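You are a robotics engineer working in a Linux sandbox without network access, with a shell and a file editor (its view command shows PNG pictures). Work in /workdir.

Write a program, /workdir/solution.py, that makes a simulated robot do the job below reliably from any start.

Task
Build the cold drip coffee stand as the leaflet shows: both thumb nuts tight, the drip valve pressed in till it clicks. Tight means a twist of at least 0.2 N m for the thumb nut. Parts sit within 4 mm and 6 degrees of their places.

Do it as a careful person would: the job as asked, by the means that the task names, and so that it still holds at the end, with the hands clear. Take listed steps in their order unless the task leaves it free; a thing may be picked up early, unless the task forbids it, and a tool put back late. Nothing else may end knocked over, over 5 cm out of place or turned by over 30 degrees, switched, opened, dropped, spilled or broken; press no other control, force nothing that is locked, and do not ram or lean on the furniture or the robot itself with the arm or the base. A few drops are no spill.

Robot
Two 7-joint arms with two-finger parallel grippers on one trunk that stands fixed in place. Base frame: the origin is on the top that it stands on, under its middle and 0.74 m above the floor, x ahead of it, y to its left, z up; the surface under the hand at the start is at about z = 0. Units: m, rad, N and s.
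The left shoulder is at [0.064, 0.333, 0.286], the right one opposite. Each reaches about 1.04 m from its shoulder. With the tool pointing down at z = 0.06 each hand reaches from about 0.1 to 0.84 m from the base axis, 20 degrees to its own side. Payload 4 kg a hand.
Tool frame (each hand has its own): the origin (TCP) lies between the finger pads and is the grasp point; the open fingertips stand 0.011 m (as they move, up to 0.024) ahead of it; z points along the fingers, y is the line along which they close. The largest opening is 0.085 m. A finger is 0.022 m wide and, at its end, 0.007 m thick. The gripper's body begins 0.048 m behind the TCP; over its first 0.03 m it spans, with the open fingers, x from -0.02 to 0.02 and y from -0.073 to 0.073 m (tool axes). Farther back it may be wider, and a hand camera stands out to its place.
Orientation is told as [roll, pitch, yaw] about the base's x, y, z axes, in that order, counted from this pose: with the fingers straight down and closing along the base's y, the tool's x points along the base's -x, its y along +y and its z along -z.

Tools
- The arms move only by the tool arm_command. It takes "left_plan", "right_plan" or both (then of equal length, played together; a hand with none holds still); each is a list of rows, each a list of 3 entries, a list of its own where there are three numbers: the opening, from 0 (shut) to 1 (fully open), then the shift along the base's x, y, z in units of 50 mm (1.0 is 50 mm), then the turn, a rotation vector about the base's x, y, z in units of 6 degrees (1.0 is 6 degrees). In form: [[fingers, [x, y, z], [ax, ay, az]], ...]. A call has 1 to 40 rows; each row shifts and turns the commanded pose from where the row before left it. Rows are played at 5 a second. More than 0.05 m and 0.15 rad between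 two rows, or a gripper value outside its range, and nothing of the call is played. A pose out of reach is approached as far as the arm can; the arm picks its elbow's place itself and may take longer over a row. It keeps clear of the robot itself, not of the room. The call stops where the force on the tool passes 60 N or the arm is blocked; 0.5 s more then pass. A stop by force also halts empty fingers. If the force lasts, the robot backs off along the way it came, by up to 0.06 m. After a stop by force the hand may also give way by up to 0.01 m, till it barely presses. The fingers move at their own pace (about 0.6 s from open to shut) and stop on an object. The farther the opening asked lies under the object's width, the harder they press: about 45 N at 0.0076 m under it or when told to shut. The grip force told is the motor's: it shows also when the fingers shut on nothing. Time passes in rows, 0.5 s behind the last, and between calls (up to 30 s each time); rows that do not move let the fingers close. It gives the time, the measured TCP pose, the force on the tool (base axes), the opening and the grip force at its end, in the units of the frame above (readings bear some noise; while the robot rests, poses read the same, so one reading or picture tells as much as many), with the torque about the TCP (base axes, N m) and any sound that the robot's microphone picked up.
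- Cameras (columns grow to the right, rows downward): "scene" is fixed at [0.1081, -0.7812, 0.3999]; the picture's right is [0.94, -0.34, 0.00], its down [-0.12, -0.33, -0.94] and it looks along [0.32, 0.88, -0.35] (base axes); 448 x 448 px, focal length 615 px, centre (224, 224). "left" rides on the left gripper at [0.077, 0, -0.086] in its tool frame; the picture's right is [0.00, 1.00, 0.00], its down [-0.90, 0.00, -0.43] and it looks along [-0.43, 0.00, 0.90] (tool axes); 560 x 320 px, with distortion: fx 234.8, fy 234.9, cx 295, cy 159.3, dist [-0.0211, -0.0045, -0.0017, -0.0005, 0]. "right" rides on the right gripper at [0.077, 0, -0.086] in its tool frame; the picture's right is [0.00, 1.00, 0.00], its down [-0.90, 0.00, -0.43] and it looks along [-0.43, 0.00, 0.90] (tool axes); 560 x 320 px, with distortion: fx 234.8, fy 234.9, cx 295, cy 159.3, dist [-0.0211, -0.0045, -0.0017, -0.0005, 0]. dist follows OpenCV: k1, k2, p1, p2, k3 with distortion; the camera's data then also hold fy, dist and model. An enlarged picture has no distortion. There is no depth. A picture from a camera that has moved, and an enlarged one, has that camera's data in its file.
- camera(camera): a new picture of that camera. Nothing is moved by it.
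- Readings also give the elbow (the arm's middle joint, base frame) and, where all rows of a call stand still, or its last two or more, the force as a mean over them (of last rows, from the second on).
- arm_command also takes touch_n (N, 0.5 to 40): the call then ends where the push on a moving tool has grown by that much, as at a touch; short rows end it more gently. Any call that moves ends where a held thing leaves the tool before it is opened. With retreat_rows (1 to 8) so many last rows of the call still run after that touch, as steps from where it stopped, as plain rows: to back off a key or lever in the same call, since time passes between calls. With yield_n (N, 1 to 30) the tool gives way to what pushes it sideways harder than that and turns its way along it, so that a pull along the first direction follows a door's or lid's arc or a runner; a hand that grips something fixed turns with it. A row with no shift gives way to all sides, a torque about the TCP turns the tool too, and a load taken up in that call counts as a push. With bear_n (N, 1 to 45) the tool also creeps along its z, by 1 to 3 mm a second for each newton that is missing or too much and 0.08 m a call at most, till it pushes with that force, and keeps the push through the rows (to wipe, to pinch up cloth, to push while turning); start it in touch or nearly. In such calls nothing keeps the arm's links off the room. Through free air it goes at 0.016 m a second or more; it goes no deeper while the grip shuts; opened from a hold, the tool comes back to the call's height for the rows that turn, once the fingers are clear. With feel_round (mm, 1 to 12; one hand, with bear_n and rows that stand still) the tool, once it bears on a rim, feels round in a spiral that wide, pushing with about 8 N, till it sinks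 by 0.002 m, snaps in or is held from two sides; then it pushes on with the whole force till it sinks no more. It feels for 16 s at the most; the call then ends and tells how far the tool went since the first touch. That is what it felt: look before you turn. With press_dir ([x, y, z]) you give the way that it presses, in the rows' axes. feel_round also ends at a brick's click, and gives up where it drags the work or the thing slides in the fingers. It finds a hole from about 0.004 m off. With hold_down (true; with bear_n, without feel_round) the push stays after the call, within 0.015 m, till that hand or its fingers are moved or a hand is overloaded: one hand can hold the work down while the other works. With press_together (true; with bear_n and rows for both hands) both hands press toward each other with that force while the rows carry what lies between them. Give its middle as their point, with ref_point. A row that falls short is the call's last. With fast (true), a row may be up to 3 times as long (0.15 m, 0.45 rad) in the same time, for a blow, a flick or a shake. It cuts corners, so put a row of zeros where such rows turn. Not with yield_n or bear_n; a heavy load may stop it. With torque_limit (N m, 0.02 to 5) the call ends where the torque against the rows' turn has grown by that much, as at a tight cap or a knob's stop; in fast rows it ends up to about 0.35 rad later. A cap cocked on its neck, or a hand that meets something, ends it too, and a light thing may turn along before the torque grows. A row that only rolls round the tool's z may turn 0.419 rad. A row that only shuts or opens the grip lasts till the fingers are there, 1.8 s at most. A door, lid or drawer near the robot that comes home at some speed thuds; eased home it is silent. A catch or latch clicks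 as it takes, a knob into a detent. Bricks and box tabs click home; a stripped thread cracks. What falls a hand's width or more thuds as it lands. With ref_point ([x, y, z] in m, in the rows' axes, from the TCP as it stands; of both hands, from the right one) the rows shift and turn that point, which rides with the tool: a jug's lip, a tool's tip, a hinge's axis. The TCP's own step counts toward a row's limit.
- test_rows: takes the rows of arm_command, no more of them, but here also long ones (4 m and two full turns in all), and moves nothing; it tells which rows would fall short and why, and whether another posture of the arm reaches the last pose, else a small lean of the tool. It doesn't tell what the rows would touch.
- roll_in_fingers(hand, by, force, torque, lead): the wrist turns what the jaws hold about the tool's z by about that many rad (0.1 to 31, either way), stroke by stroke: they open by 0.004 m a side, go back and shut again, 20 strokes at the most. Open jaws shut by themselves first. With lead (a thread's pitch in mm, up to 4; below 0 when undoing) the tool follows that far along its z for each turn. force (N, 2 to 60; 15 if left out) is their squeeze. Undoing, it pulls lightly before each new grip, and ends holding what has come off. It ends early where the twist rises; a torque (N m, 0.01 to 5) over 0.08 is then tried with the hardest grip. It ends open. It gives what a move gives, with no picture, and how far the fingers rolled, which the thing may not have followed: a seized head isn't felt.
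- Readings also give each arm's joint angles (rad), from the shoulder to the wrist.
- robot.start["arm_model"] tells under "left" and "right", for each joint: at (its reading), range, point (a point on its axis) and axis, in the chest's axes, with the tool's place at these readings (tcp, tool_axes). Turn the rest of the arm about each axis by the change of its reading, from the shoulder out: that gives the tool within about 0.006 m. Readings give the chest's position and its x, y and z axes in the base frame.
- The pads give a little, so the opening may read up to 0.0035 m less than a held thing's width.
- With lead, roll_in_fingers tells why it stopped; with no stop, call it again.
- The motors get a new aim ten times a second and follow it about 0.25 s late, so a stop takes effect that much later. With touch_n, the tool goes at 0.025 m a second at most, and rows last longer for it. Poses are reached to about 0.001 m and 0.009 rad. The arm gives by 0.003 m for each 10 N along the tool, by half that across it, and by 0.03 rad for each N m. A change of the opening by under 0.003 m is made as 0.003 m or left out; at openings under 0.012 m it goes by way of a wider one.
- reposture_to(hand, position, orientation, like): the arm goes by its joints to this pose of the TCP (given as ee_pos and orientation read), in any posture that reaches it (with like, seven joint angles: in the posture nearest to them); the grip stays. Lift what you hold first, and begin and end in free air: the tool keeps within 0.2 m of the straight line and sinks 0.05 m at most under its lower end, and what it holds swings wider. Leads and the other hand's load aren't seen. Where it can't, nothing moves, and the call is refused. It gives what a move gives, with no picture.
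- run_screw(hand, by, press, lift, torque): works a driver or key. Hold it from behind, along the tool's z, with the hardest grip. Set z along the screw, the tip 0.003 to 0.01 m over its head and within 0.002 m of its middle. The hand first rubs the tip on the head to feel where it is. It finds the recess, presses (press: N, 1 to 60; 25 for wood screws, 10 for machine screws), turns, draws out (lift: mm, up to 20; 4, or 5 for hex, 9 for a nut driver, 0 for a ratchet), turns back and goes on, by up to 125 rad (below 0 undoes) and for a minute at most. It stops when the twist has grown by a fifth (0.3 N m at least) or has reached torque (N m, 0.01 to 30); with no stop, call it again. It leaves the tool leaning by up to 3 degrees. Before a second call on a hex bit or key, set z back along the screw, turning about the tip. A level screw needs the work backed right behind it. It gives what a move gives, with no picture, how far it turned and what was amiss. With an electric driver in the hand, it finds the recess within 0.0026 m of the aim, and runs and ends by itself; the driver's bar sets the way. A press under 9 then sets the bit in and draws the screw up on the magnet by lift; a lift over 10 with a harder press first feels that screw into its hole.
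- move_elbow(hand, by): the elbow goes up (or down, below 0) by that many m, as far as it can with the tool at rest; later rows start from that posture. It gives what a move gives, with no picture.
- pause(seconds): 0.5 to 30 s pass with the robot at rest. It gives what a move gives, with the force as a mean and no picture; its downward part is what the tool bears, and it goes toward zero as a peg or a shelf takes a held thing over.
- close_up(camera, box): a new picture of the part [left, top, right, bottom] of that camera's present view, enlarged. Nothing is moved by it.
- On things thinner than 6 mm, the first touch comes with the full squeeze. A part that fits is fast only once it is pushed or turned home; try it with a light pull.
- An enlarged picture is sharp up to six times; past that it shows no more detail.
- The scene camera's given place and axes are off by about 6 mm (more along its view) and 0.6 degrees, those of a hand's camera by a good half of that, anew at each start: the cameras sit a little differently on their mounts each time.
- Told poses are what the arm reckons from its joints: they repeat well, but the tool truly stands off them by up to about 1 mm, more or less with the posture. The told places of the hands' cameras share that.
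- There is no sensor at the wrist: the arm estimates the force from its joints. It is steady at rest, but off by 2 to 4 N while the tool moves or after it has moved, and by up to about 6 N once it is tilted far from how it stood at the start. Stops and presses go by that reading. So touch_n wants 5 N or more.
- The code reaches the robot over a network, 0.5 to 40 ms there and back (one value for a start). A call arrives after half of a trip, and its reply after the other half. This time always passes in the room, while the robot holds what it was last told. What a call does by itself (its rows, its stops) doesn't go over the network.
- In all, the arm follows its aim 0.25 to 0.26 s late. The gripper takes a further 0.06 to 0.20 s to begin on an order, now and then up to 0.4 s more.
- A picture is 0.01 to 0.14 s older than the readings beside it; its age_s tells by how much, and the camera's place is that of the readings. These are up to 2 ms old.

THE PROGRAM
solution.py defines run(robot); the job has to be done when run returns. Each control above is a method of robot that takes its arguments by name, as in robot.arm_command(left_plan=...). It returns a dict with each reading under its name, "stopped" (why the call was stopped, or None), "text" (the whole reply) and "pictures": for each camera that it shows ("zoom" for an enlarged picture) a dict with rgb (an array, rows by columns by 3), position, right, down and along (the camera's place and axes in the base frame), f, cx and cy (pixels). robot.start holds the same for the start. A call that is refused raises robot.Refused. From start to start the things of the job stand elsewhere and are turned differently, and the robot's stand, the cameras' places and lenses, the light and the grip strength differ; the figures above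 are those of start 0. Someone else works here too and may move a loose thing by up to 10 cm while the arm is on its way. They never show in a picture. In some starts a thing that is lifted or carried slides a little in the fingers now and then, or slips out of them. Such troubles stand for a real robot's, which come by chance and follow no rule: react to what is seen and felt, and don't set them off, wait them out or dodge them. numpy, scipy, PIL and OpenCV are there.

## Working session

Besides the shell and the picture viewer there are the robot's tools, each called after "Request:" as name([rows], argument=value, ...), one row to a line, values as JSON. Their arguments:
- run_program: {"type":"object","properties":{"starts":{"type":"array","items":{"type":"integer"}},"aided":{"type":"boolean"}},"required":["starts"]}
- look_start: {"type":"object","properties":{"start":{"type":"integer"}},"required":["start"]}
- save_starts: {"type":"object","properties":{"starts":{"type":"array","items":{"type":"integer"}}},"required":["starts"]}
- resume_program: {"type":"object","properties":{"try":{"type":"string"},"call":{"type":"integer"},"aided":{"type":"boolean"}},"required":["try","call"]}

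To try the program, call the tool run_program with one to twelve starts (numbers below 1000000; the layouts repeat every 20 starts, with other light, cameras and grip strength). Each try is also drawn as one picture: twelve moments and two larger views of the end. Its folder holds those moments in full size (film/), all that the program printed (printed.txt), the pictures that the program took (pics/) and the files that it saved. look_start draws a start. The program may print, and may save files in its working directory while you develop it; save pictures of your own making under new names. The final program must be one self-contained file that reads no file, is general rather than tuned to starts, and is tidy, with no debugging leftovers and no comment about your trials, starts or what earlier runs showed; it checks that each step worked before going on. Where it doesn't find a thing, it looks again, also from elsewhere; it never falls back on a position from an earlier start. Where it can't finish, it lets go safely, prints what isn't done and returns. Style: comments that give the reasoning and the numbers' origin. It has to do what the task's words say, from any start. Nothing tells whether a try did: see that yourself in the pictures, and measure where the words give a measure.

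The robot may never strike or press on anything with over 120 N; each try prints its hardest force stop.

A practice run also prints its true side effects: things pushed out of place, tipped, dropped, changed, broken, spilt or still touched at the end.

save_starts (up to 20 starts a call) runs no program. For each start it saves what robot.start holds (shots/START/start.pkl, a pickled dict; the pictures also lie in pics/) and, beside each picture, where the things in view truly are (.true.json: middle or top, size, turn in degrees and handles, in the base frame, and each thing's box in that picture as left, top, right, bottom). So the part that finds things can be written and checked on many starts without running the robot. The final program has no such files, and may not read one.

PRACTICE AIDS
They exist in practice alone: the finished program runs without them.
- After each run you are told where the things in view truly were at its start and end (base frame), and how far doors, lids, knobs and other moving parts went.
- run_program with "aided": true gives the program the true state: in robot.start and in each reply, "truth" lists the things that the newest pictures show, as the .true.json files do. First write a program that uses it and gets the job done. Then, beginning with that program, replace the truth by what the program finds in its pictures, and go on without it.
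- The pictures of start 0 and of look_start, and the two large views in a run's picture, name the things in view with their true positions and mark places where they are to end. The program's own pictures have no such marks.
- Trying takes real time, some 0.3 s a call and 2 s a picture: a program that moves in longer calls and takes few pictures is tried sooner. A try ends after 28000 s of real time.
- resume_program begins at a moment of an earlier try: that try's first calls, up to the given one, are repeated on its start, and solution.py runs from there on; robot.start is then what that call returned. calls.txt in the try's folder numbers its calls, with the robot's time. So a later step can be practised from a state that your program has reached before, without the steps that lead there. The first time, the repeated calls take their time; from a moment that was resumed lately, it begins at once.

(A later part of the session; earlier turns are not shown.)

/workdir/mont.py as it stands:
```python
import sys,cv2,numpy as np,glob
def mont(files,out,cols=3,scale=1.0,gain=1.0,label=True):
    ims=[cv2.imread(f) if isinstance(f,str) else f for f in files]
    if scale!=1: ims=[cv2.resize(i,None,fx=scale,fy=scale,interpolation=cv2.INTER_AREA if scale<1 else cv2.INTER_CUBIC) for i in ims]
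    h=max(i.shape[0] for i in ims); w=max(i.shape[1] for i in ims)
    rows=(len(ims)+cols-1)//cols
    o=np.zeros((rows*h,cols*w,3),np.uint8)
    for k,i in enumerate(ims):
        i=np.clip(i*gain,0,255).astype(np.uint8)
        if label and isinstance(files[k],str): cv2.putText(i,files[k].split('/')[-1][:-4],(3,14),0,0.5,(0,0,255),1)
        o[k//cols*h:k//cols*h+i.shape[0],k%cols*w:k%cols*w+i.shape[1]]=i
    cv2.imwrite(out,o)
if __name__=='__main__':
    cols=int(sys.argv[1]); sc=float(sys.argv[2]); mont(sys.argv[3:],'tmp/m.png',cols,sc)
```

```bash
cd /workdir && sed -n 60,135p runs/036_start0/notes.txt | cut -c1-200; cat runs/036_start0/printed.txt | cut -c1-200
```

```text
  detect long sleeve [(np.float64(0.65), [586.0, 453.0, 70.0]), (np.float64(0.63), [585.0, 403.0, 70.0])]
  detect long sleeve [(np.float64(0.63), [585.0, 403.0, 70.0]), (np.float64(0.44), [585.0, 303.0, 70.0])]
  detect short sleeve [(np.float64(0.64), [585.0, 303.0, 53.0]), (np.float64(0.64), [585.0, 353.0, 53.0])]
  detect short sleeve [(np.float64(0.64), [585.0, 353.0, 53.0]), (np.float64(0.29), [580.0, -493.0, 53.0])]
  detect water tank [(np.float64(0.4), [445.0, -125.0, 50.0])]
  detect grounds cup [(np.float64(0.45), [383.0, -2.0, 34.0])]
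  detect thumb nut [(np.float64(0.75), [329.0, 614.0, 7.0]), (np.float64(0.71), [289.0, 389.0, 7.0])]
  detect thumb nut [(np.float64(0.71), [289.0, 389.0, 7.0])]
  detect drip valve [(np.float64(0.42), [488.0, -19.0, 66.0]), (np.float64(0.14), [592.0, -123.0, 66.0])]
  detect cup lid [(np.float64(0.61), [466.0, -276.0, 8.0]), (np.float64(0.29), [54.0, 28.0, 8.0])]
  detect tank lid [(np.float64(0.73), [294.0, -246.0, 8.0]), (np.float64(0.3), [349.0, 185.0, 8.0])]
  detect filter [(np.float64(0.67), [342.0, 187.0, 22.0]), (np.float64(0.12), [618.0, -503.0, 22.0])]
  detect jug [(np.float64(0.43), [460.0, 129.0, 46.0])]
  block 0.51 -0.61
cal [(array([-1.18,  0.22,  1.03]), array([0.  , 7.52, 2.29])), (array([1.08, 4.22, 4.2 ]), array([ 0.28, -1.39,  2.88]))] [175.47 120.7 ] 52.27076601199193
== state 100 at call 64
LAY drip valve by base
  posture left [-0.55  0.65  0.53  1.68 -1.23  1.36 -0.89] [ 0.62 -1.01] [-14.1  -78.73 -11.14]
   TEXT move_elbow left hand out of reach, approached as far as the arm can: row 1
     elbow [-0.48  0.64  0.42  1.67 -1.19  1.31 -0.9 ] [-11.   -60.63  -7.24] [ 0.48 -0.13  0.4 ]
     repost [-0.21  0.62  0.    1.66 -1.02  1.12 -1.01] [ 1.1   5.37 -0.14] [-0.02  0.47  0.3 ]
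  #1 locate drip valve: sup 0.71 n 77 shift [-0.3   0.66  0.  ] turn [0. 0. 0.] 
  settle [-0.12 -0.41 -0.7 ] [-0.07 -0.29 -0.03]
  settle [ 0.08 -0.41  0.1 ] [ 0.13  0.17 -0.14]
  settle [0.28 0.39 0.2 ] [-0.04 -0.14  0.25]
  lower 90.20 False [  0.28   0.89 -88.8 ] [-0.8  0.8  3.3]
  #2 locate drip valve: sup 0.61 n 93 shift [-0.43 -0.37  0.  ] turn [0. 0. 0.] 
  grip 21.60 [-0.5  0.7  3.2]
  #3 held drip valve: sup 0.51 n 88 shift [-0.1  -0.76 -0.  ] turn [-0.   -8.44 -0.02] 
  SLID drip valve 18.34
  posture left [-1.43  0.5   0.01  1.81  0.45  1.33 -2.55] [ 0.5  -2.56] [4.64 1.13 0.68]
  #4 held drip valve: sup 0.66 n 93 shift [ 0.98 -0.3  18.95] turn [ 0.   -8.27  0.01] 
  SLID drip valve 19.65
  settle [ 0.14 -0.21 -0.17] [ 0.1  -0.08 -0.34]
  settle [ 0.14 -0.11 -0.07] [ 0.01 -0.01 -0.23]
  settle [ 0.24 -0.21 -0.27] [ 0.01 -0.01  0.23]
  lower 145.42 True [   0.14    0.39 -133.07] [ 0.2 -2.   1.7]
  lower 12.62 True [0.04 0.39 0.  ] [ 0.1 -1.3  3.1]
  #5 held drip valve: sup 0.63 n 93 shift [ 0.17 -0.1  -0.14] turn [-0.    0.03 -0.  ] 
FAILED drip valve the drip valve does not come to rest on the table
  posture left [ 0.44  0.27  0.45  1.26 -0.12  1.63 -0.7 ] [ 0.27 -0.82] [ 20.37 -21.59  -0.81]
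   TEXT move_elbow left hand out of reach, approached as far as the arm can: row 1
     elbow [ 0.44  0.27  0.45  1.26 -0.12  1.63 -0.7 ] [ 20.37 -21.59  -0.81] [ 0.   0.1 -0.1]
     repost [ 0.72  0.26  0.05  1.25 -0.02  1.62 -0.8 ] [-1.63  0.31  0.19] [-0.1 -0.2 -0. ]
== state 101 at call 90
LAY long sleeve by block
   SOUND heard thud, thud
   TEXT arm_command heard: thud, thud
  posture left [ 0.91  0.86 -0.1   1.71 -1.23  1.33 -0.6 ] [ 0.85 -0.58] [-19.05  19.27  -2.83]
  #6 locate long sleeve: sup 0.84 n 66 shift [-0.87  0.25  0.  ] turn [0. 0. 0.] 
  settle [-0.44 -0.24 -0.04] [-0.04 -0.08  0.2 ]
  settle [0.16 0.86 0.16] [-0.04 -0.08  0.2 ]
  settle [-0.34 -0.04  0.16] [ 0.11  0.37 -0.27]
  lower 85.87 False [  0.46  -1.14 -86.84] [-1.3  1.   2. ]
  #7 locate long sleeve: sup 0.92 n 97 shift [1.31 0.05 0.  ] turn [0. 0. 0.] 
  grip 18.90 [-1.1  1.3  2.4]
  #8 held long sleeve: sup 0.90 n 68 shift [0.22 0.19 0.12] turn [-0.   -0.08  0.  ] 
  posture left [-0.15  1.02 -0.89  0.94  0.5   1.66  2.32] [0.87 2.71] [ 65.3   98.91 -45.89]
   TEXT move_elbow left hand out of reach, approached as far as the arm can: row 1
     elbow [-0.38  0.88 -0.2   0.96  0.    1.59  2.62] [14.1  28.01 -1.69] [-0.66  0.32  0.11]
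  #9 held long sleeve: sup 0.96 n 68 shift [ 0.12  0.1  -0.3 ] turn [-0.   -0.09 -0.  ] 
  settle [ 0.26 -0.43 -0.39] [-0.17 -0.13 -0.02]
  settle [0.26 0.47 0.51] [-0.27 -0.13  0.02]
  settle [ 0.16 -0.63  0.61] [0.38 0.09 0.03]
  lower 147.52 False [  -0.44   -0.13 -147.29] [ 0.6 -1.3  3.1]
  lower 8.84 True [ 0.36 -0.33 -3.57] [0.6 0.3 2.6]
  lower 5.04 True [ 0.86 -0.53  0.  ] [0.3 0.5 3.3]
  #10 held long sleeve: sup 0.89 n 69 shift [ 0.14 -0.12 -0.37] turn [-0.   -0.08 -0.  ] 
  posture left [-1.13  0.73  1.02  1.59 -0.66  1.2  -1.54] [ 0.56 -2.1 ] [ -61.24 -138.1   -47.15]
   TEXT move_elbow left hand out of reach, approached as far as the arm can: row 1
     elbow [-0.74  0.56  0.32  1.57 -0.2   1.03 -1.93] [-18.54 -33.2   -2.95] [ 0.6   0.54 -0.1 ]
  #11 locate long sleeve: sup 0.90 n 112 shift [3.58 0.86 0.  ] turn [0.   0.   0.17] 
  settle [ 0.04  0.01 -0.3 ] [ 0.17 -0.    0.03]
  settle [ 0.04  0.01 -0.2 ] [ 0.17 -0.12  0.03]
  settle [-0.06  0.01  1.1 ] [-0.17  0.12 -0.48]
  lower 143.10 False [  -0.26   -0.49 -141.9 ] [-0.8  0.2  2.3]
edge 0.800
LAY drip valve by base
  SLID drip valve 18.34
  SLID drip valve 19.65
FAILED drip valve the drip valve does not come to rest on the table
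LAY long sleeve by block
  [475.0, 23.0, 10.0] 90 true [([476.0, 22.0, 9.0], 90)] gap -2
  take grounds cup right 0.0 1.0
  [475.0, 23.0, 9.0] 90 true [([476.0, 22.0, 9.0], 90)] gap -2
  take long sleeve right 72.0 1.0
  [400.0, 60.0, 60.0] 0 true [([401.0, 60.0, 60.0], 180)] gap 30
LAY thumb nut by base
  [252.0, 110.0, 14.0] 90 true [([252.0, 109.0, 13.0], 90)] gap 0
  PUSH [ -66. -140.    0.] 0.38
  [224.0, 81.0, 14.0] 90 true [([225.0, 80.0, 13.0], 90)] gap 0
  PUSH [74. 88.  0.] 0.47
  [288.0, 164.0, 14.0] 90 true [([289.0, 163.0, 13.0], 90)] gap 5
  take thumb nut right -90.0 0.45
  [340.0, -80.0, 14.0] 90 true [([340.0, -81.0, 13.0], 90)] gap 30
  take thumb nut left 40.0 1.0
  [280.0, -80.0, 7.0] 0 true [([281.0, -81.0, 7.0], 0)] gap 30
```

```bash
cd /workdir && for s in 1 2 3 6 7 8; do echo "=== $s"; cat runs/036_start$s/printed.txt | cut -c1-160; done
```

```text
=== 1
edge 0.800
LAY short sleeve by base
  [180.0, 32.0, 10.0] 90 true [([180.0, 32.0, 9.0], 90)] gap 0
Looking again, since no hand finds room to fit the short sleeve.
  [181.0, 32.0, 9.0] 90 true [([180.0, 32.0, 9.0], 90)] gap -2
Looking again, since no hand finds room to fit the short sleeve.
  [181.0, 31.0, 10.0] 90 true [([180.0, 32.0, 9.0], 90)] gap -1
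FAILED short sleeve no hand finds room to fit the short sleeve
LAY long sleeve by base
  [271.0, 109.0, 10.0] 90 true [([271.0, 109.0, 9.0], 90)] gap 3
  PUSH [-170.    0.    0.] 0.8
  [110.0, 105.0, 10.0] 90 true [([111.0, 105.0, 9.0], 90)] gap 27
  take long sleeve left 72.0 0.5
  [280.0, -100.0, 60.0] 0 true [([280.0, -101.0, 60.0], 180)] gap 30
LAY water tank by block
FAILED water tank the water tank has slipped in the fingers
=== 2
edge 0.740
LAY drip valve by board
  [426.0, 254.0, 8.0] 86 true [([427.0, 252.0, 8.0], 86)] gap 2
  PUSH [ -90. -156.    0.] 0.96
  [426.0, 254.0, 8.0] 86 true [([427.0, 252.0, 8.0], 86)] gap 2
  PUSH [-69. -40.   0.] 0.71
  [426.0, 254.0, 8.0] 86 true [([427.0, 252.0, 8.0], 86)] gap 2
  PUSH [-35.   0.   0.] 0.61
  [426.0, 254.0, 8.0] 86 true [([427.0, 252.0, 8.0], 86)] gap 2
  PUSH [-39.  22.   0.] 1.0
  [426.0, 254.0, 8.0] 86 true [([427.0, 252.0, 8.0], 86)] gap 2
  PUSH [-40.  69.   0.] 0.7
  [420.0, 260.0, 8.0] 86 true [([421.0, 258.0, 8.0], 86)] gap 3
  take drip valve left 65.0 0.12
  held [319.3, -58.7, 350.9] [([319.0, -59.0, 351.0], 0)]
LAY grounds cup by base
  [291.0, 23.0, 27.0] 90 true [([292.0, 22.0, 27.0], 90)] gap 3
  PUSH [29. 34.  0.] 1.0
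  [305.0, 43.0, 27.0] 90 true [([306.0, 43.0, 27.0], 90)] gap 17
  take grounds cup right 45.0 1.0
  [360.0, 160.0, 34.0] 0 true [([361.0, 160.0, 34.0], 0)] gap 30
LAY long sleeve by leaflet
  [514.0, -117.0, 10.0] 90 true [([514.0, -117.0, 9.0], 90)] gap 3
  PUSH [-18. 209.   0.] 0.6
  [514.0, -16.0, 10.0] 90 true [([514.0, -17.0, 9.0], 90)] gap 1
Looking again, since no hand finds room to fit the long sleeve.
  [513.0, -17.0, 10.0] 90 true [([514.0, -17.0, 9.0], 90)] gap 2
Looking again, since no hand finds room to fit the long sleeve.
  [513.0, -17.0, 10.0] 90 true [([514.0, -17.0, 9.0], 90)] gap 2
FAILED long sleeve no hand finds room to fit the long sleeve
=== 3
edge 0.750
LAY water tank by base
  [162.0, -100.0, 27.0] 90 true [([162.0, -100.0, 27.0], 90)] gap 1
  PUSH [133. -23.   0.] 1.0
  [290.0, -108.0, 27.0] 90 true [([290.0, -108.0, 27.0], 90)] gap 20
  take water tank right 60.0 1.0
Looking again, since the water tank has slipped in the fingers.
  [335.0, 186.0, 27.0] 90 true [([336.0, 186.0, 27.0], 90)] gap -1
  take grounds cup right 0.0 1.0
  [335.0, 186.0, 27.0] 90 true [([336.0, 186.0, 27.0], 90)] gap -1
  take water tank left 60.0 0.99
  [300.0, -160.0, 50.0] 0 true [([299.0, -161.0, 51.0], 0)] gap 30
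LAY long sleeve by base
  [205.0, 52.0, 10.0] 90 true [([205.0, 53.0, 9.0], 90)] gap 1
  PUSH [39.  7.  0.] 0.21
  [238.0, 54.0, 10.0] 90 true [([238.0, 55.0, 9.0], 90)] gap -1
Looking again, since no hand finds room to fit the long sleeve.
  [237.0, 55.0, 9.0] 90 true [([238.0, 55.0, 9.0], 90)] gap -1
Looking again, since no hand finds room to fit the long sleeve.
  [237.0, 54.0, 10.0] 90 true [([238.0, 55.0, 9.0], 90)] gap -2
FAILED long sleeve no hand finds room to fit the long sleeve
LAY short sleeve by block
FAILED short sleeve the short sleeve is not where it was
=== 6
edge 0.747
LAY long sleeve by board
  [441.0, 341.0, 10.0] 90 true [([441.0, 340.0, 9.0], 90)] gap -1
  PUSH [-101. -277.    0.] 0.38
  [346.0, 72.0, 10.0] 90 true [([346.0, 72.0, 9.0], 90)] gap 30
  take long sleeve left 60.0 1.0
  [340.0, -20.0, 60.0] 0 true [([339.0, -21.0, 60.0], 0)] gap 30
LAY short sleeve by block
FAILED short sleeve the short sleeve is not where it was
LAY water tank by leaflet
  [516.0, -11.0, 27.0] 90 true [([517.0, -11.0, 28.0], 90)] gap 9
  PUSH [-18.  68.   0.] 0.36
  [519.0, 39.0, 27.0] 90 true [([519.0, 40.0, 28.0], 90)] gap 4
  PUSH [-18. -68.   0.] 0.45
  [515.0, -23.0, 27.0] 90 true [([515.0, -23.0, 27.0], 90)] gap 12
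Looking again, since no hand finds room to fit the water tank.
  [515.0, -23.0, 27.0] 90 true [([515.0, -23.0, 27.0], 90)] gap 11
Looking again, since no hand finds room to fit the water tank.
  [515.0, -23.0, 27.0] 90 true [([515.0, -23.0, 27.0], 90)] gap 11
FAILED water tank no hand finds room to fit the water tank
=== 7
edge 0.802
LAY filter by base
  SLID filter 3.02
  ( the filter is not where it was )
  [318.0, 89.0, 13.0] 112 true [([317.0, 89.0, 13.0], 111)] gap 28
  take filter right -70.0 1.0
Looking again, since the filter has slipped in the fingers.
  [394.0, 35.0, 22.0] 0 true [([394.0, 35.0, 23.0], 0)] gap 30
LAY drip valve by leaflet
FAILED drip valve the drip valve is not where it was
LAY short sleeve by block
  [401.0, -65.0, 10.0] 90 true [([401.0, -65.0, 9.0], 90)] gap 0
  PUSH [-34. -94.   0.] 0.52
  [386.0, -127.0, 10.0] 90 true [([386.0, -127.0, 9.0], 90)] gap -2
  take short sleeve left 60.0 0.7
  [320.0, -20.0, 42.0] 0 true [([319.0, -21.0, 43.0], 0)] gap 30
=== 8
edge 0.805
LAY drip valve by board
  [461.0, 288.0, 8.0] 86 true [([461.0, 287.0, 8.0], 86)] gap 1
  PUSH [ -58. -100.    0.] 0.49
  [462.0, 288.0, 8.0] 86 true [([461.0, 287.0, 8.0], 86)] gap 1
  PUSH [-39. -23.   0.] 0.89
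  [461.0, 288.0, 8.0] 86 true [([461.0, 287.0, 8.0], 86)] gap 1
  PUSH [-30.   0.   0.] 0.65
  [461.0, 288.0, 8.0] 86 true [([461.0, 287.0, 8.0], 86)] gap 1
  PUSH [-25.  17.   0.] 1.0
  [461.0, 288.0, 8.0] 86 true [([461.0, 287.0, 8.0], 86)] gap 1
  PUSH [-19.  41.   0.] 0.99
  [461.0, 288.0, 8.0] 86 true [([461.0, 287.0, 8.0], 86)] gap 1
  PUSH [ 19. 214.   0.] 0.9
LAY long sleeve by base
  [289.0, 42.0, 10.0] 90 true [([288.0, 42.0, 9.0], 90)] gap -1
  PUSH [ -39. -222.    0.] 0.31
  [277.0, -171.0, 10.0] 90 true [([276.0, -171.0, 9.0], 90)] gap 10
  take grounds cup right 0.0 1.0
  [277.0, -171.0, 9.0] 90 true [([276.0, -171.0, 9.0], 90)] gap 25
  take long sleeve left -72.0 0.82
  [520.0, 140.0, 60.0] 0 true [([521.0, 139.0, 60.0], 180)] gap 30
LAY short sleeve by base
  [287.0, 70.0, 10.0] 90 true [([287.0, 70.0, 9.0], 90)] gap 2
  PUSH [ -26. -148.    0.] 0.16
  [263.0, -75.0, 10.0] 90 true [([263.0, -75.0, 9.0], 90)] gap 27
  take short sleeve left -60.0 0.17
  [400.0, 160.0, 42.0] 0 true [([400.0, 160.0, 43.0], 180)] gap 30
```

```bash
cd /workdir && cat tmp/t_x.py | head -30; python3 tmp/t_x.py 036_start0 2 3 4 5; python3 mont.py 2 0.6 runs/036_start0/v002.jpg runs/036_start0/v003.jpg runs/036_start0/v004.jpg runs/036_start0/v005.jpg
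```

```text
exec(open('/workdir/tmp/off.py').read())
names={'shelf':'stand shelf','jug':'coffee jug','filter':'steel filter'}
L=load_log(sys.argv[1])
for n in map(int,sys.argv[2:]):
    l=L[n]
    if 'moved' not in l: continue
    th=logthings(l,True)[0]; ts=[x for x in l['truth']['last'] if x['name']==names.get(th.kind.name,th.kind.name)]
    if not ts: continue
    t=min(ts,key=lambda x:np.linalg.norm(x['centre']-th.middle()))
    print(n,th.kind.name,((th.middle()-t['centre'])/MM).round(1),'lean',round(lean_of(th.pose)/DEG,1),'true',t['tilt'],t['foot_top_z'],'mine',th.skin()[:,2].min().round(4),th.skin()[:,2].max().round(4))
2 drip valve [0.3 0.6 0. ] lean 0.0 true 1 [0.005, 0.127] mine 0.005 0.127
3 drip valve [-1.2 -9.1  1.8] lean 8.4 true 1 [0.095, 0.217] mine 0.0969 0.2197
4 drip valve [-4.2 -5.7  2.1] lean 69.4 true 87 [0.157, 0.189] mine 0.1499 0.2068
5 drip valve [-4.6 -6.  -0.6] lean 86.3 true 104 [-0.002, 0.051] mine 0.0166 0.0393
```

View /workdir/tmp/m.png

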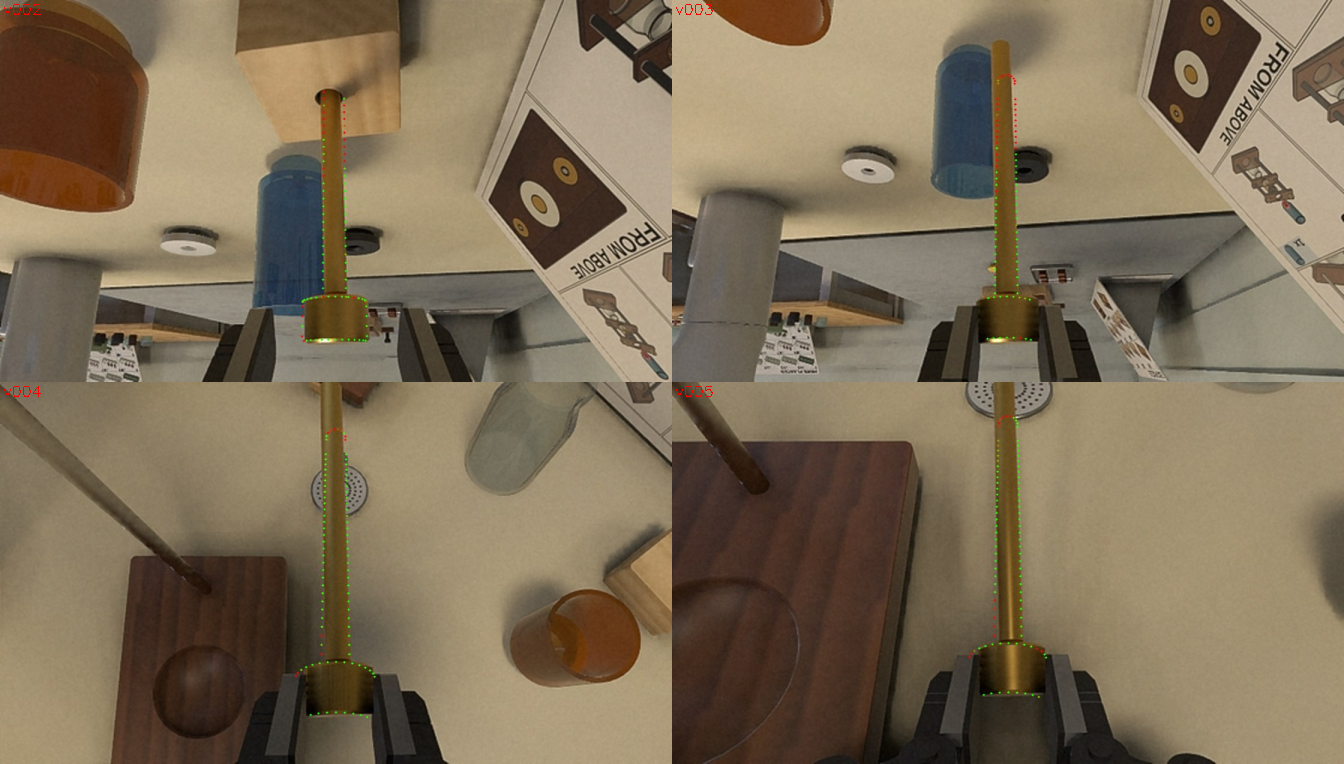

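```bash
cd /workdir && cat src/c_vision.py
```

```text
# ----------------------------------------------------------------------------
# Pictures, and fitting known shapes to their edges
# ----------------------------------------------------------------------------

def motion(twist, pivot):
    """The motion that turns by twist[3:] about the pivot and shifts by twist[:3]."""
    R = rot_of(twist[3:])
    return frame(pivot - R @ pivot + twist[:3], R)


def solve(residuals, share, spread, rounds=4, start=None):
    """Least squares that gives outliers little say, for unknowns expected within `spread` of 0.

    `share` tells how much each residual counts.
    """
    p, unit_steps = np.zeros(len(spread)) if start is None else start / spread, np.eye(len(spread))
    for _ in range(rounds):
        r = residuals(p * spread)
        J = np.column_stack([(residuals((p + 1e-3 * e) * spread) - r) / 1e-3 for e in unit_steps])
        weight = share / (1 + (r / max(1.0, 1.5 * np.median(np.abs(r)))) ** 2)
        p = p - np.linalg.solve(J.T @ (J * weight[:, None]) + unit_steps, J.T @ (weight * r) + p)
    return p * spread


def sample(image, uv):
    """The image's values between its pixels."""
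    flat = uv.reshape(-1, 2).astype(np.float32)
    rows = np.resize(flat, (-(-len(flat) // 1024), 1024, 2))
    out = cv2.remap(image, rows, None, cv2.INTER_LINEAR, borderMode=cv2.BORDER_REPLICATE)
    return out.reshape(-1, *image.shape[2:])[:len(flat)].reshape(*uv.shape[:-1], *image.shape[2:])


class View:
    """One undistorted picture, with the camera's pose and what of the robot stands in its way."""

    DIRECTIONS = 12

    def __init__(self, picture, pose, robot_solids):
        self.rgb = picture["rgb"].astype(np.float32)
        self.f, self.centre = picture["f"], np.array([picture["cx"], picture["cy"]])
        self.size = np.array(self.rgb.shape[1::-1])
        self.pose, self.robot = pose, robot_solids
        self.smooth = cv2.GaussianBlur(self.rgb, (0, 0), 1.0)
        self.slopes = [cv2.Sobel(self.smooth, -1, *axis, scale=1 / 8) for axis in ((1, 0), (0, 1))]
        # Contrast counts against the brightness around, but not against black, which is all grain.
        self.light = cv2.GaussianBlur(self.rgb.mean(2), (0, 0), 3.0) + 30

    def project(self, points, pose=None):
        pose = self.pose if pose is None else pose
        p = (points - pose[:3, 3]) @ pose[:3, :3]
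        return p[..., :2] / np.maximum(p[..., 2:], 1e-3) * self.f + self.centre

    def scale(self, points):
        """Pixels per metre at these points."""
        return self.f / np.maximum((points - self.pose[:3, 3]) @ self.pose[:3, 2], 0.02)

    def shows(self, points, screens=(), own=()):
        """Which points are in the picture, and not behind the hand, other things or their own."""
        uv = self.project(points)
        seen = ((uv > 4) & (uv < self.size - 5)).all(1)
        eye, middle = self.pose[:3, 3], points.mean(0)
        ray, spread = middle - eye, np.linalg.norm(points - middle, axis=1).max() + 5 * MM
        for solids, grow in ((own, -0.3 * MM), (self.robot, 3 * MM), (screens, 1 * MM)):
            for solid in solids:
                part = np.clip((solid.pose[:3, 3] - eye) @ ray / (ray @ ray), 0, 1)
                aside = np.linalg.norm(eye + part * ray - solid.pose[:3, 3])
                if aside < spread + solid.size and seen.any():
                    seen[seen] = ~solid.hides(eye, points[seen], grow)
        return seen

    def floor(self):
        """Where the rays of every fourth pixel meet the table's plane."""
        uv = np.mgrid[2:self.size[1]:4, 2:self.size[0]:4][::-1].transpose(1, 2, 0)
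        rays = with_height((uv - self.centre) / self.f, 1.0) @ self.pose[:3, :3].T
        return self.pose[:3, 3] + rays * (self.pose[2, 3] / np.maximum(-rays[..., 2:], 0.1))

    def free_of(self, solids, grow):
        """1 for the pixels that show none of these solids, else 0."""
        free = np.ones(self.floor.shape[:2], np.float32)
        for solid in solids:
            free.flat[solid.hides(self.pose[:3, 3], self.floor.reshape(-1, 3), grow)] = 0
        return (cv2.resize(free, tuple(self.size)) > 0.7).astype(np.float32)

    def colours(self):
        """Per pixel: lightness, redness and yellowness against the table's, and 1 if not the robot."""
        free = self.free_of(self.robot, 5 * MM)
        logs = np.log(self.smooth + 8)
        table = (free[2::4, 2::4] > 0) & (TABLE.distance(self.floor) < 1 * MM)
        logs -= np.median(logs[2::4, 2::4][table] if table.sum() > 50 else logs[free > 0], axis=0)
        r, g, b = logs.transpose(2, 0, 1)
        return [(r + g + b) / 3, r - 1.5 * g + 0.5 * b, g - b], free

    def likeness(self, colour):
        """Per pixel, how well (0 to 1) it has this colour."""
        off = [np.maximum(np.maximum(low - value, value - high), 0) / soft
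               for value, (low, high), soft in zip(self.colours[0], colour, (0.15, 0.02, 0.03))]
        return np.exp(-sum(o * o for o in off))

    def contour(self, things, screens=()):
        """Points on the things' visible edges, the edges' normals in the picture, and their numbers."""
        edges = []
        for thing in things:
            for rows in thing.kind.contour(apply(inverse(thing.pose), self.pose[:3, 3])):
                edges.append(np.c_[apply(thing.pose, rows[:, :3]), rows[:, 3:] @ thing.pose[:3, :3].T,
                                   np.full(len(rows), len(edges))])
        edges = np.vstack(edges)
        edges = edges[self.shows(edges[:, :3], screens, solids_of(t for t in things if not t.kind.clear))]
        points = edges[:, :3]
        along = (self.project(points + 1e-4 * edges[:, 3:6]) - self.project(points)) / 1e-4
        # An edge that runs along the line of sight has no direction in the picture.
        good = np.linalg.norm(along, axis=1) > 0.15 * self.scale(points)
        return points[good], unit(along[good])[:, ::-1] * [1, -1], edges[good, 6].astype(int)

    @staticmethod
    def contrast(east, south, normal):
        """Colour slope across an edge, less a part of that along it."""
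        c, s = normal[..., :1], normal[..., 1:]
        return (np.linalg.norm(east * c + south * s, axis=-1)
                - 0.6 * np.linalg.norm(south * c - east * s, axis=-1))

    def edge_maps(self):
        """For each direction of the normal, how clear (0 to 255) an edge each pixel is."""
        angles = np.arange(self.DIRECTIONS) * np.pi / self.DIRECTIONS
        xx, yy, xy = ((self.slopes[i] * self.slopes[k]).sum(2) for i, k in ((0, 0), (1, 1), (0, 1)))
        across = [np.sqrt(np.abs(c * c * xx + s * s * yy + 2 * c * s * xy)) / self.light
                  for c, s in zip(np.cos(angles).tolist(), np.sin(angles).tolist())]
        along = np.roll(across, self.DIRECTIONS // 2, axis=0)
        return (255 * clearness(across - 0.6 * along)).astype(np.uint8)

    def edge_scores(self, points, normals, spread):
        """For rows of points, the summed clearness of the best edges within `spread` pixels."""
        uv = np.clip(np.round(self.project(points)), 0, self.size - 1).astype(int)
        n = int(round(spread))
        low, high = np.maximum(uv.min((0, 1)) - n, 0), uv.max((0, 1)) + n + 1
        disc = cv2.getStructuringElement(cv2.MORPH_ELLIPSE, (2 * n + 1, 2 * n + 1))
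        maps = np.array([cv2.dilate(m[low[1]:high[1], low[0]:high[0]], disc) for m in self.edge_maps])
        direction = np.round(np.arctan2(normals[:, 1], normals[:, 0]) * len(maps) / np.pi).astype(int)
        return maps[direction % len(maps), uv[..., 1] - low[1], uv[..., 0] - low[0]].sum(1, dtype=int)

    def edges_near(self, points, normals, within):
        """For each point the best edge along its normal: where it is, and how clear (0 to 1)."""
        uv = self.project(points)
        reach = np.maximum(within * self.scale(points), 1.2)[:, None]
        steps = np.linspace(-1.6, 1.6, 25)
        at = uv[:, None] + (reach * steps)[..., None] * normals[:, None]
        slope = self.contrast(*(sample(s, at) for s in self.slopes), normals[:, None])
        slope /= sample(self.light, uv)[:, None]
        before, here, after = slope[:, :-2], slope[:, 1:-1], slope[:, 2:]
        worth = np.where((here >= before) & (here > after), here, 0) * np.exp(-0.5 * steps[1:-1] ** 2)
        pick = np.arange(len(uv)), worth.argmax(1)
        bend = np.minimum(before[pick] - 2 * here[pick] + after[pick], -1e-9)
        exact = np.clip((before[pick] - after[pick]) / (2 * bend), -0.5, 0.5)
        offset = (steps[1:-1][pick[1]] + exact * (steps[1] - steps[0]))[:, None] * reach
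        return uv + offset * normals, clearness(worth[pick])


def clearness(slope):
    """Grain makes slopes of up to 0.008 a pixel; a tenth of contrast makes 0.04."""
    slope = np.maximum(slope - 0.006, 0)
    return slope / (slope + 0.02)


class Match:
    """Edges of things, paired with the edges that a view shows near them when they are `moved`."""

    def __init__(self, view, things, screens, within, moved=np.eye(4)):
        self.view = view
        points, self.normals, edge = view.contour([Thing(t.kind, moved @ t.pose) for t in things], screens)
        self.points = apply(inverse(moved), points)
        self.found, self.clear = np.zeros((0, 2)), np.zeros(0)
        if len(points):
            self.found, self.clear = view.edges_near(points, self.normals, within)
        # An edge is good to 0.4 pixel, and a shape to 0.2 mm. Along one edge these errors
        # are much alike, so that it counts as six points at the most.
        self.weight = self.clear / np.hypot(0.4, 0.2 * MM * view.scale(points))
        self.share = np.minimum(1, 6 / np.bincount(edge)[edge])

    def residuals(self, moved, camera=None):
        uv = self.view.project(apply(moved, self.points), camera)
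        return ((uv - self.found) * self.normals).sum(1) * self.weight


def search(views, things, screens, twists, pivot, count):
    """The best few points of a grid of -1 to 1 times each twist."""
    contours = [(view, *view.contour(things, screens)) for view in views]
    contours = [(view, points[::len(points) // 150 + 1], normals[::len(points) // 150 + 1])
                for view, points, normals, _ in contours if len(points)]
    if not contours:
        return []
    points = np.vstack([c[1] for c in contours])
    travel = np.array([np.linalg.norm(apply(motion(t, pivot), points) - points, axis=1).mean()
                       for t in twists])
    step = max(1.0 * MM, (np.prod(2 * travel) / 3000) ** (1 / len(twists)))
    axes = [np.linspace(-1, 1, 2 * n + 1) if n else [0] for n in np.round(travel / step).astype(int)]
    grid = np.array(list(itertools.product(*axes)), float)
    motions = grid @ twists
    turns = Rotation.from_rotvec(motions[:, 3:]).as_matrix()
    score = 0
    for view, points, normals in contours:
        moved = (points - pivot) @ turns.transpose(0, 2, 1) + pivot + motions[:, None, :3]
        score = score + view.edge_scores(moved, normals, 0.5 * step * view.scale(points).mean())
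    score = score.reshape([len(a) for a in axes])
    peaks = np.flatnonzero(score == ndimage.maximum_filter(score, 3))
    return grid[peaks[np.argsort(-score.flat[peaks])][:count]]


def least_support(kind):
    """What a thing that is there gains in any light. Glass, and a brass stem over the table, have fainter edges."""
    return {JUG: 0.3, VALVE: 0.37}.get(kind, 0.45)


class Fit:
    """A motion of things, how clearly the pictures bear it out (0 to 1), and on how many points."""

    def __init__(self, moved=np.eye(4), support=0.0, points=0):
        self.moved, self.support, self.points = moved, support, points

    def bears_out(self, thing):
        return self.support > least_support(thing.kind)


def refine(views, things, screens, twists, pivot, p=None):
    """The motion near p times the twists that fits best; the twists are what may be expected."""
    twists = np.array(twists, float)
    p = np.zeros(len(twists)) if p is None else p
    for within in (1.5, 1.0, 0.6, None):
        moved = motion(p @ twists, pivot)
        matches = [Match(view, things, screens, (within or 0.5) * MM, moved) for view in views]
        clear, share = np.concatenate([m.clear for m in matches]), np.concatenate([m.share for m in matches])
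        if len(clear) < 10:
            return Fit()
        if within:
            p = solve(lambda q: np.concatenate([m.residuals(motion(q @ twists, pivot)) for m in matches]),
                      share, np.ones(len(twists)), 3, p)
    # A thing that has slid along its length still fits on its long edges, but not on most edges.
    return Fit(moved, min(clear.mean(), np.average(clear, weights=share)), len(clear))


def fit(views, things, screens, twists, pivot, count=4):
    """The motion, within the twists, that lays the things' edges best on those of the pictures."""
    twists = np.array(twists, float)
    fits = [refine(views, things, screens, twists, pivot, p)
            for p in search(views, things, screens, twists, pivot, count)]
    return max(fits, key=lambda f: f.support * np.sqrt(f.points), default=Fit())


def track(views, things, screens, usual, utmost, pivot):
    """As fit, for things that are off by the usual, unless the pictures speak for more.

    By chance, or on a shadow's edge, a wrong pose may gain up to 0.06 of support.
    """
    near = refine(views, things, screens, usual, pivot)
    far = fit(views, things, screens, utmost, pivot)
    return far if far.support > near.support + 0.08 and far.points > 0.7 * near.points else near


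def on_table(shift, turn=0.0):
    """The ways in which a standing thing can be off."""
    twists = np.diag([shift, shift, 0, 0, 0, turn])
    return twists[twists.any(1)]


def camera_frame(picture):
    axes = np.column_stack([picture[key] for key in ("right", "down", "along")])
    return frame(picture["position"], Rotation.from_matrix(axes).as_matrix())


class Camera:
    """A hand's camera, with its mount as told and the error of that as calibrated."""

    WIDE = [95, 0, 495, 226]        # the part of the picture that the open fingers leave free

    def __init__(self, arm, picture):
        self.arm, self.picture = arm, picture
        self.mount = inverse(arm.pose) @ camera_frame(picture)
        self.error = np.eye(4)

    def foresee(self, T):
        """The view as it would be from this pose of the tool, for telling what would be hidden."""
        return View(self.picture, T @ self.mount @ self.error, self.arm.hand_screens(T))

    def box_round(self, points, margin):
        """The box, in the camera's own pixels, that holds these points with a margin in m."""
        p = apply(inverse(self.arm.pose @ self.mount @ self.error), points)
        depth = np.maximum(p[:, 2:], 0.03)
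        f, size = self.picture["f"], np.array(self.picture["rgb"].shape[1::-1])
        uv = p[:, :2] / depth * f + [self.picture["cx"], self.picture["cy"]]
        low = np.clip((uv - margin * f / depth).min(0), 0, size)
        high = np.clip((uv + margin * f / depth).max(0), 0, size)
        span = size * np.clip(((high - low) / size).max(), 1 / 6, 1)    # sharp up to six times
        low = np.clip((low + high - span) / 2, 0, size - span)
        return np.round(np.r_[low, low + span]).astype(int).tolist()

    def look(self, points=None, margin=8 * MM):
        """A new picture, enlarged to these points if there are any."""
        arm = self.arm
        part = self.WIDE if points is None else self.box_round(points, margin)
        picture = arm.robot.close_up(camera=arm.name, box=part)["pictures"]["zoom"]
        # The camera's axes are told more finely than the tool's orientation.
        tool = frame(arm.pose[:3, 3], camera_frame(picture)[:3, :3] @ self.mount[:3, :3].T)
        return View(picture, tool @ self.mount @ self.error, arm.screens())

    def calibrate(self, views, base, screens):
        """Finds the mount's error from views of the base all round, and the base with it."""
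        middle, matches = base.pose[:3, 3], []
        for view in views:
            slack = np.vstack([on_table(12 * MM, 3 * DEG), [0, 0, 8 * MM, 0, 0, 0]])
            found = fit([view], [base], screens, slack, middle)
            if found.support > 0.5:
                matches.append(Match(view, [base], screens, 0.8 * MM, found.moved))
        if len(matches) < 3:
            return False

        def unpack(p):
            return motion(p[:6], np.zeros(3)), motion(np.array([p[6], p[7], 0, 0, 0, p[8]]), middle)

        def residuals(p):
            error, moved = unpack(p)
            return np.concatenate([m.residuals(shifted(moved, own), m.view.pose @ error)
                                   for m, own in zip(matches, p[9:].reshape(-1, 3))])

        # The mount is off by about 3.5 mm and 0.35 degrees; each pose has a little error of its own.
        spread = np.r_[[3.5 * MM] * 3, [0.35 * DEG] * 3, 10 * MM, 10 * MM, 3 * DEG,
                       [0.15 * MM] * 3 * len(matches)]
        error, moved = unpack(solve(residuals, np.concatenate([m.share for m in matches]), spread, 8))
        self.error, base.pose = self.error @ error, moved @ base.pose
        return True


# ----------------------------------------------------------------------------
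# Seeking things all over the table
# ----------------------------------------------------------------------------

CELL = 2.5 * MM
GROUND = np.mgrid[TABLE.low[0]:TABLE.high[0]:CELL, TABLE.low[1]:TABLE.high[1]:CELL].transpose(1, 2, 0)


def colour_maps(views, colour, heights, explained=()):
    """Over the table, at each height: summed likeness to the colour, and the summed weights."""
    maps = np.zeros((len(heights), *GROUND.shape[:2], 2), np.float32)
    for view in views:
        weight = view.colours[1] * view.free_of(explained, 2 * MM)
        layers = np.dstack([view.likeness(colour) * weight, weight])
        for total, z in zip(maps, heights):
            uv = view.project(with_height(GROUND, z)).astype(np.float32)
            total += cv2.remap(layers, uv, None, cv2.INTER_LINEAR)
    return maps


def table_top(views):
    """The table's extent: as far as rows and columns of cells have its colour."""
    like, weight = colour_maps(views, BEIGE, [0.0])[0].transpose(2, 0, 1)
    rows, columns = (np.flatnonzero(((like > 0.5 * weight) & (weight > 0.5)).mean(axis) > 0.1)
                     for axis in (1, 0))
    (x0, y0), (x1, y1) = GROUND[rows[0], columns[0]] / MM, GROUND[rows[-1], columns[-1]] / MM
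    return box(x0, x1, y0, y1, -30, 0)


def far_edge(views):
    """Where the table ends at the wall: straight ahead of the cameras, the steepest fall in brightness."""
    xs, falls = np.arange(0.64, 0.88, CELL), []
    for view in views:
        strip = np.stack(np.meshgrid(xs, view.pose[1, 3] + np.linspace(-0.1, 0.1, 21)), axis=-1)
        bright = np.log(sample(view.smooth, view.project(with_height(strip, 0.0))).mean(2) + 8)
        falls.append(bright[:, :-4] - bright[:, 4:])
    return xs[2 + np.median(np.vstack(falls), axis=0).argmax()]


def spots(views, kind, posture, ground, taken, explained, count):
    """Poses on the ground at which the colours are most like the kind's cross-sections, and unlike them around."""
    n = int((kind.reach + 0.02) / CELL)
    patch = np.mgrid[-n:n + 1, -n:n + 1].transpose(1, 2, 0) * CELL
    solids = [s.filled().moved(posture) for s in kind.solids]
    heights = np.unique(np.round(apply(posture, np.outer(kind.slices, UP))[:, 2], 4))
    maps = colour_maps(views, kind.colour, heights, explained)
    yaws = (np.arange(-135, -44, 4) if kind is LEAFLET else np.arange(0, 180, 6) if not kind.round
            else np.arange(0, 360, 8) if is_lying(posture) else np.zeros(1)) * DEG
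    scores = []
    for yaw in yaws:
        score = 0
        for z, layers in zip(heights, maps):
            points = with_height(patch, z) @ rot_z(yaw)
            depth = np.min([s.distance(points) for s in solids if s.low[2] < z < s.high[2]], axis=0)
            for mask, sign in ((depth < -0.5 * MM, 1), ((depth > 3 * MM) & (depth < 14 * MM), -1)):
                mean = cv2.filter2D(layers, -1, (mask / max(mask.sum(), 1)).astype(np.float32))
                score = score + sign * mean[..., 0] / (mean[..., 1] + 0.2)
        scores.append(score / len(maps))
    best, score = np.argmax(scores, axis=0), np.max(scores, axis=0)
    score[ground.filled().distance(with_height(GROUND, ground.high[2])) > 5 * MM] = 0
    for solid in taken:
        score[solid.filled().distance(with_height(GROUND, max(heights[0], ground.high[2] + 5 * MM))) < 3 * MM] = 0
    peaks = np.argwhere((score == ndimage.maximum_filter(score, 9)) & (score > max(0.1, 0.3 * score.max())))
    peaks = sorted(map(tuple, peaks), key=lambda k: -score[k])[:count]
    return [(standing(*GROUND[k], 0, yaws[best[k]]), score[k]) for k in peaks]


def detect(views, kind, posture, ground, known, fixed, riders=()):
    """Where one more thing of this kind may rest on the ground: pairs of how sure (0 to 1) and the thing.

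    `riders` are things that it carries, posed in its frame.
    """
    screens, posture = solids_of(known), shifted(posture, UP * ground.high[2])
    alike = (WHITE, STEEL) if kind.colour in (WHITE, STEEL) else (kind.colour,)
    explained = solids_of(t for t in known if t.kind.colour in alike)
    # Colours hardly tell one end of a lying thing, or of the base, from the other.
    ends = (0, np.pi) if riders or is_lying(posture) else (0,)
    sightings = []
    for (spot, colour), end in itertools.product(spots(views, kind, posture, ground, screens + fixed, explained, 6), ends):
        thing = Thing(kind, spot @ standing(0, 0, 0, end) @ posture)
        things = [thing] + [Thing(t.kind, thing.pose @ t.pose) for t in riders]
        found = fit(views, things, screens, thing.ways(0.03 if kind is LEAFLET else 0.012), thing.middle(), 2)
        # One whole view of a small part has some 80 points on its edges. Those of glass are fainter.
        sure = found.support * (1.3 if kind.clear else 1) * np.sqrt(colour * min(1.0, found.points / 150))
        sightings.append((sure, Thing(kind, found.moved @ thing.pose)))
    return sightings


def examine(views, kind, rests, near, screens):
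    """The pose near this point, in any of the rests or leaning on something, that close views bear out; or None."""
    options = []
    for (posture, ground), rise in itertools.product(rests, (0, 0.2 * kind.reach)):
        floor = ground.high[2]
        if ground.filled().distance(np.r_[near[:2], floor]) > 15 * MM:
            continue
        for yaw in range(0, 360, 24) if is_lying(posture) else (0,) if kind.round else range(0, 180, 15):
            thing = Thing(kind, standing(*near[:2], floor + rise, yaw * DEG) @ posture)
            for share in (1.0, 0.3):
                # Heights are seen to about 2 mm, so even a thing that rests flat may seem that much off.
                ways = np.vstack([thing.ways(15 * MM, rise) * share] + [np.eye(6)[2] * 1.5 * MM] * (not rise))
                found = fit(views, [thing], screens, ways, thing.middle(), 1)
                thing.pose = found.moved @ thing.pose
            skin = thing.skin()
            lowest, inside = skin[:, 2].min(), -min(s.distance(skin).min() for s in screens)
            flat = np.abs(skin[:, 2] - floor - apply(posture, kind.skin)[:, 2]).max() < 4 * MM
            # More freedom always fits a little better. The best of many wrong poses stays under the least support.
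            support, least = found.support - 0.04 * bool(rise), 1.1 * least_support(kind)
            if flat != bool(rise) and max(-lowest, inside) < 6 * MM and found.points > 50 and support > least:
                options.append((support * found.points ** 0.25, shifted(thing.pose, UP * (floor - lowest) * flat)))
    return max(options, key=lambda option: option[0], default=(0, None))[1]
```

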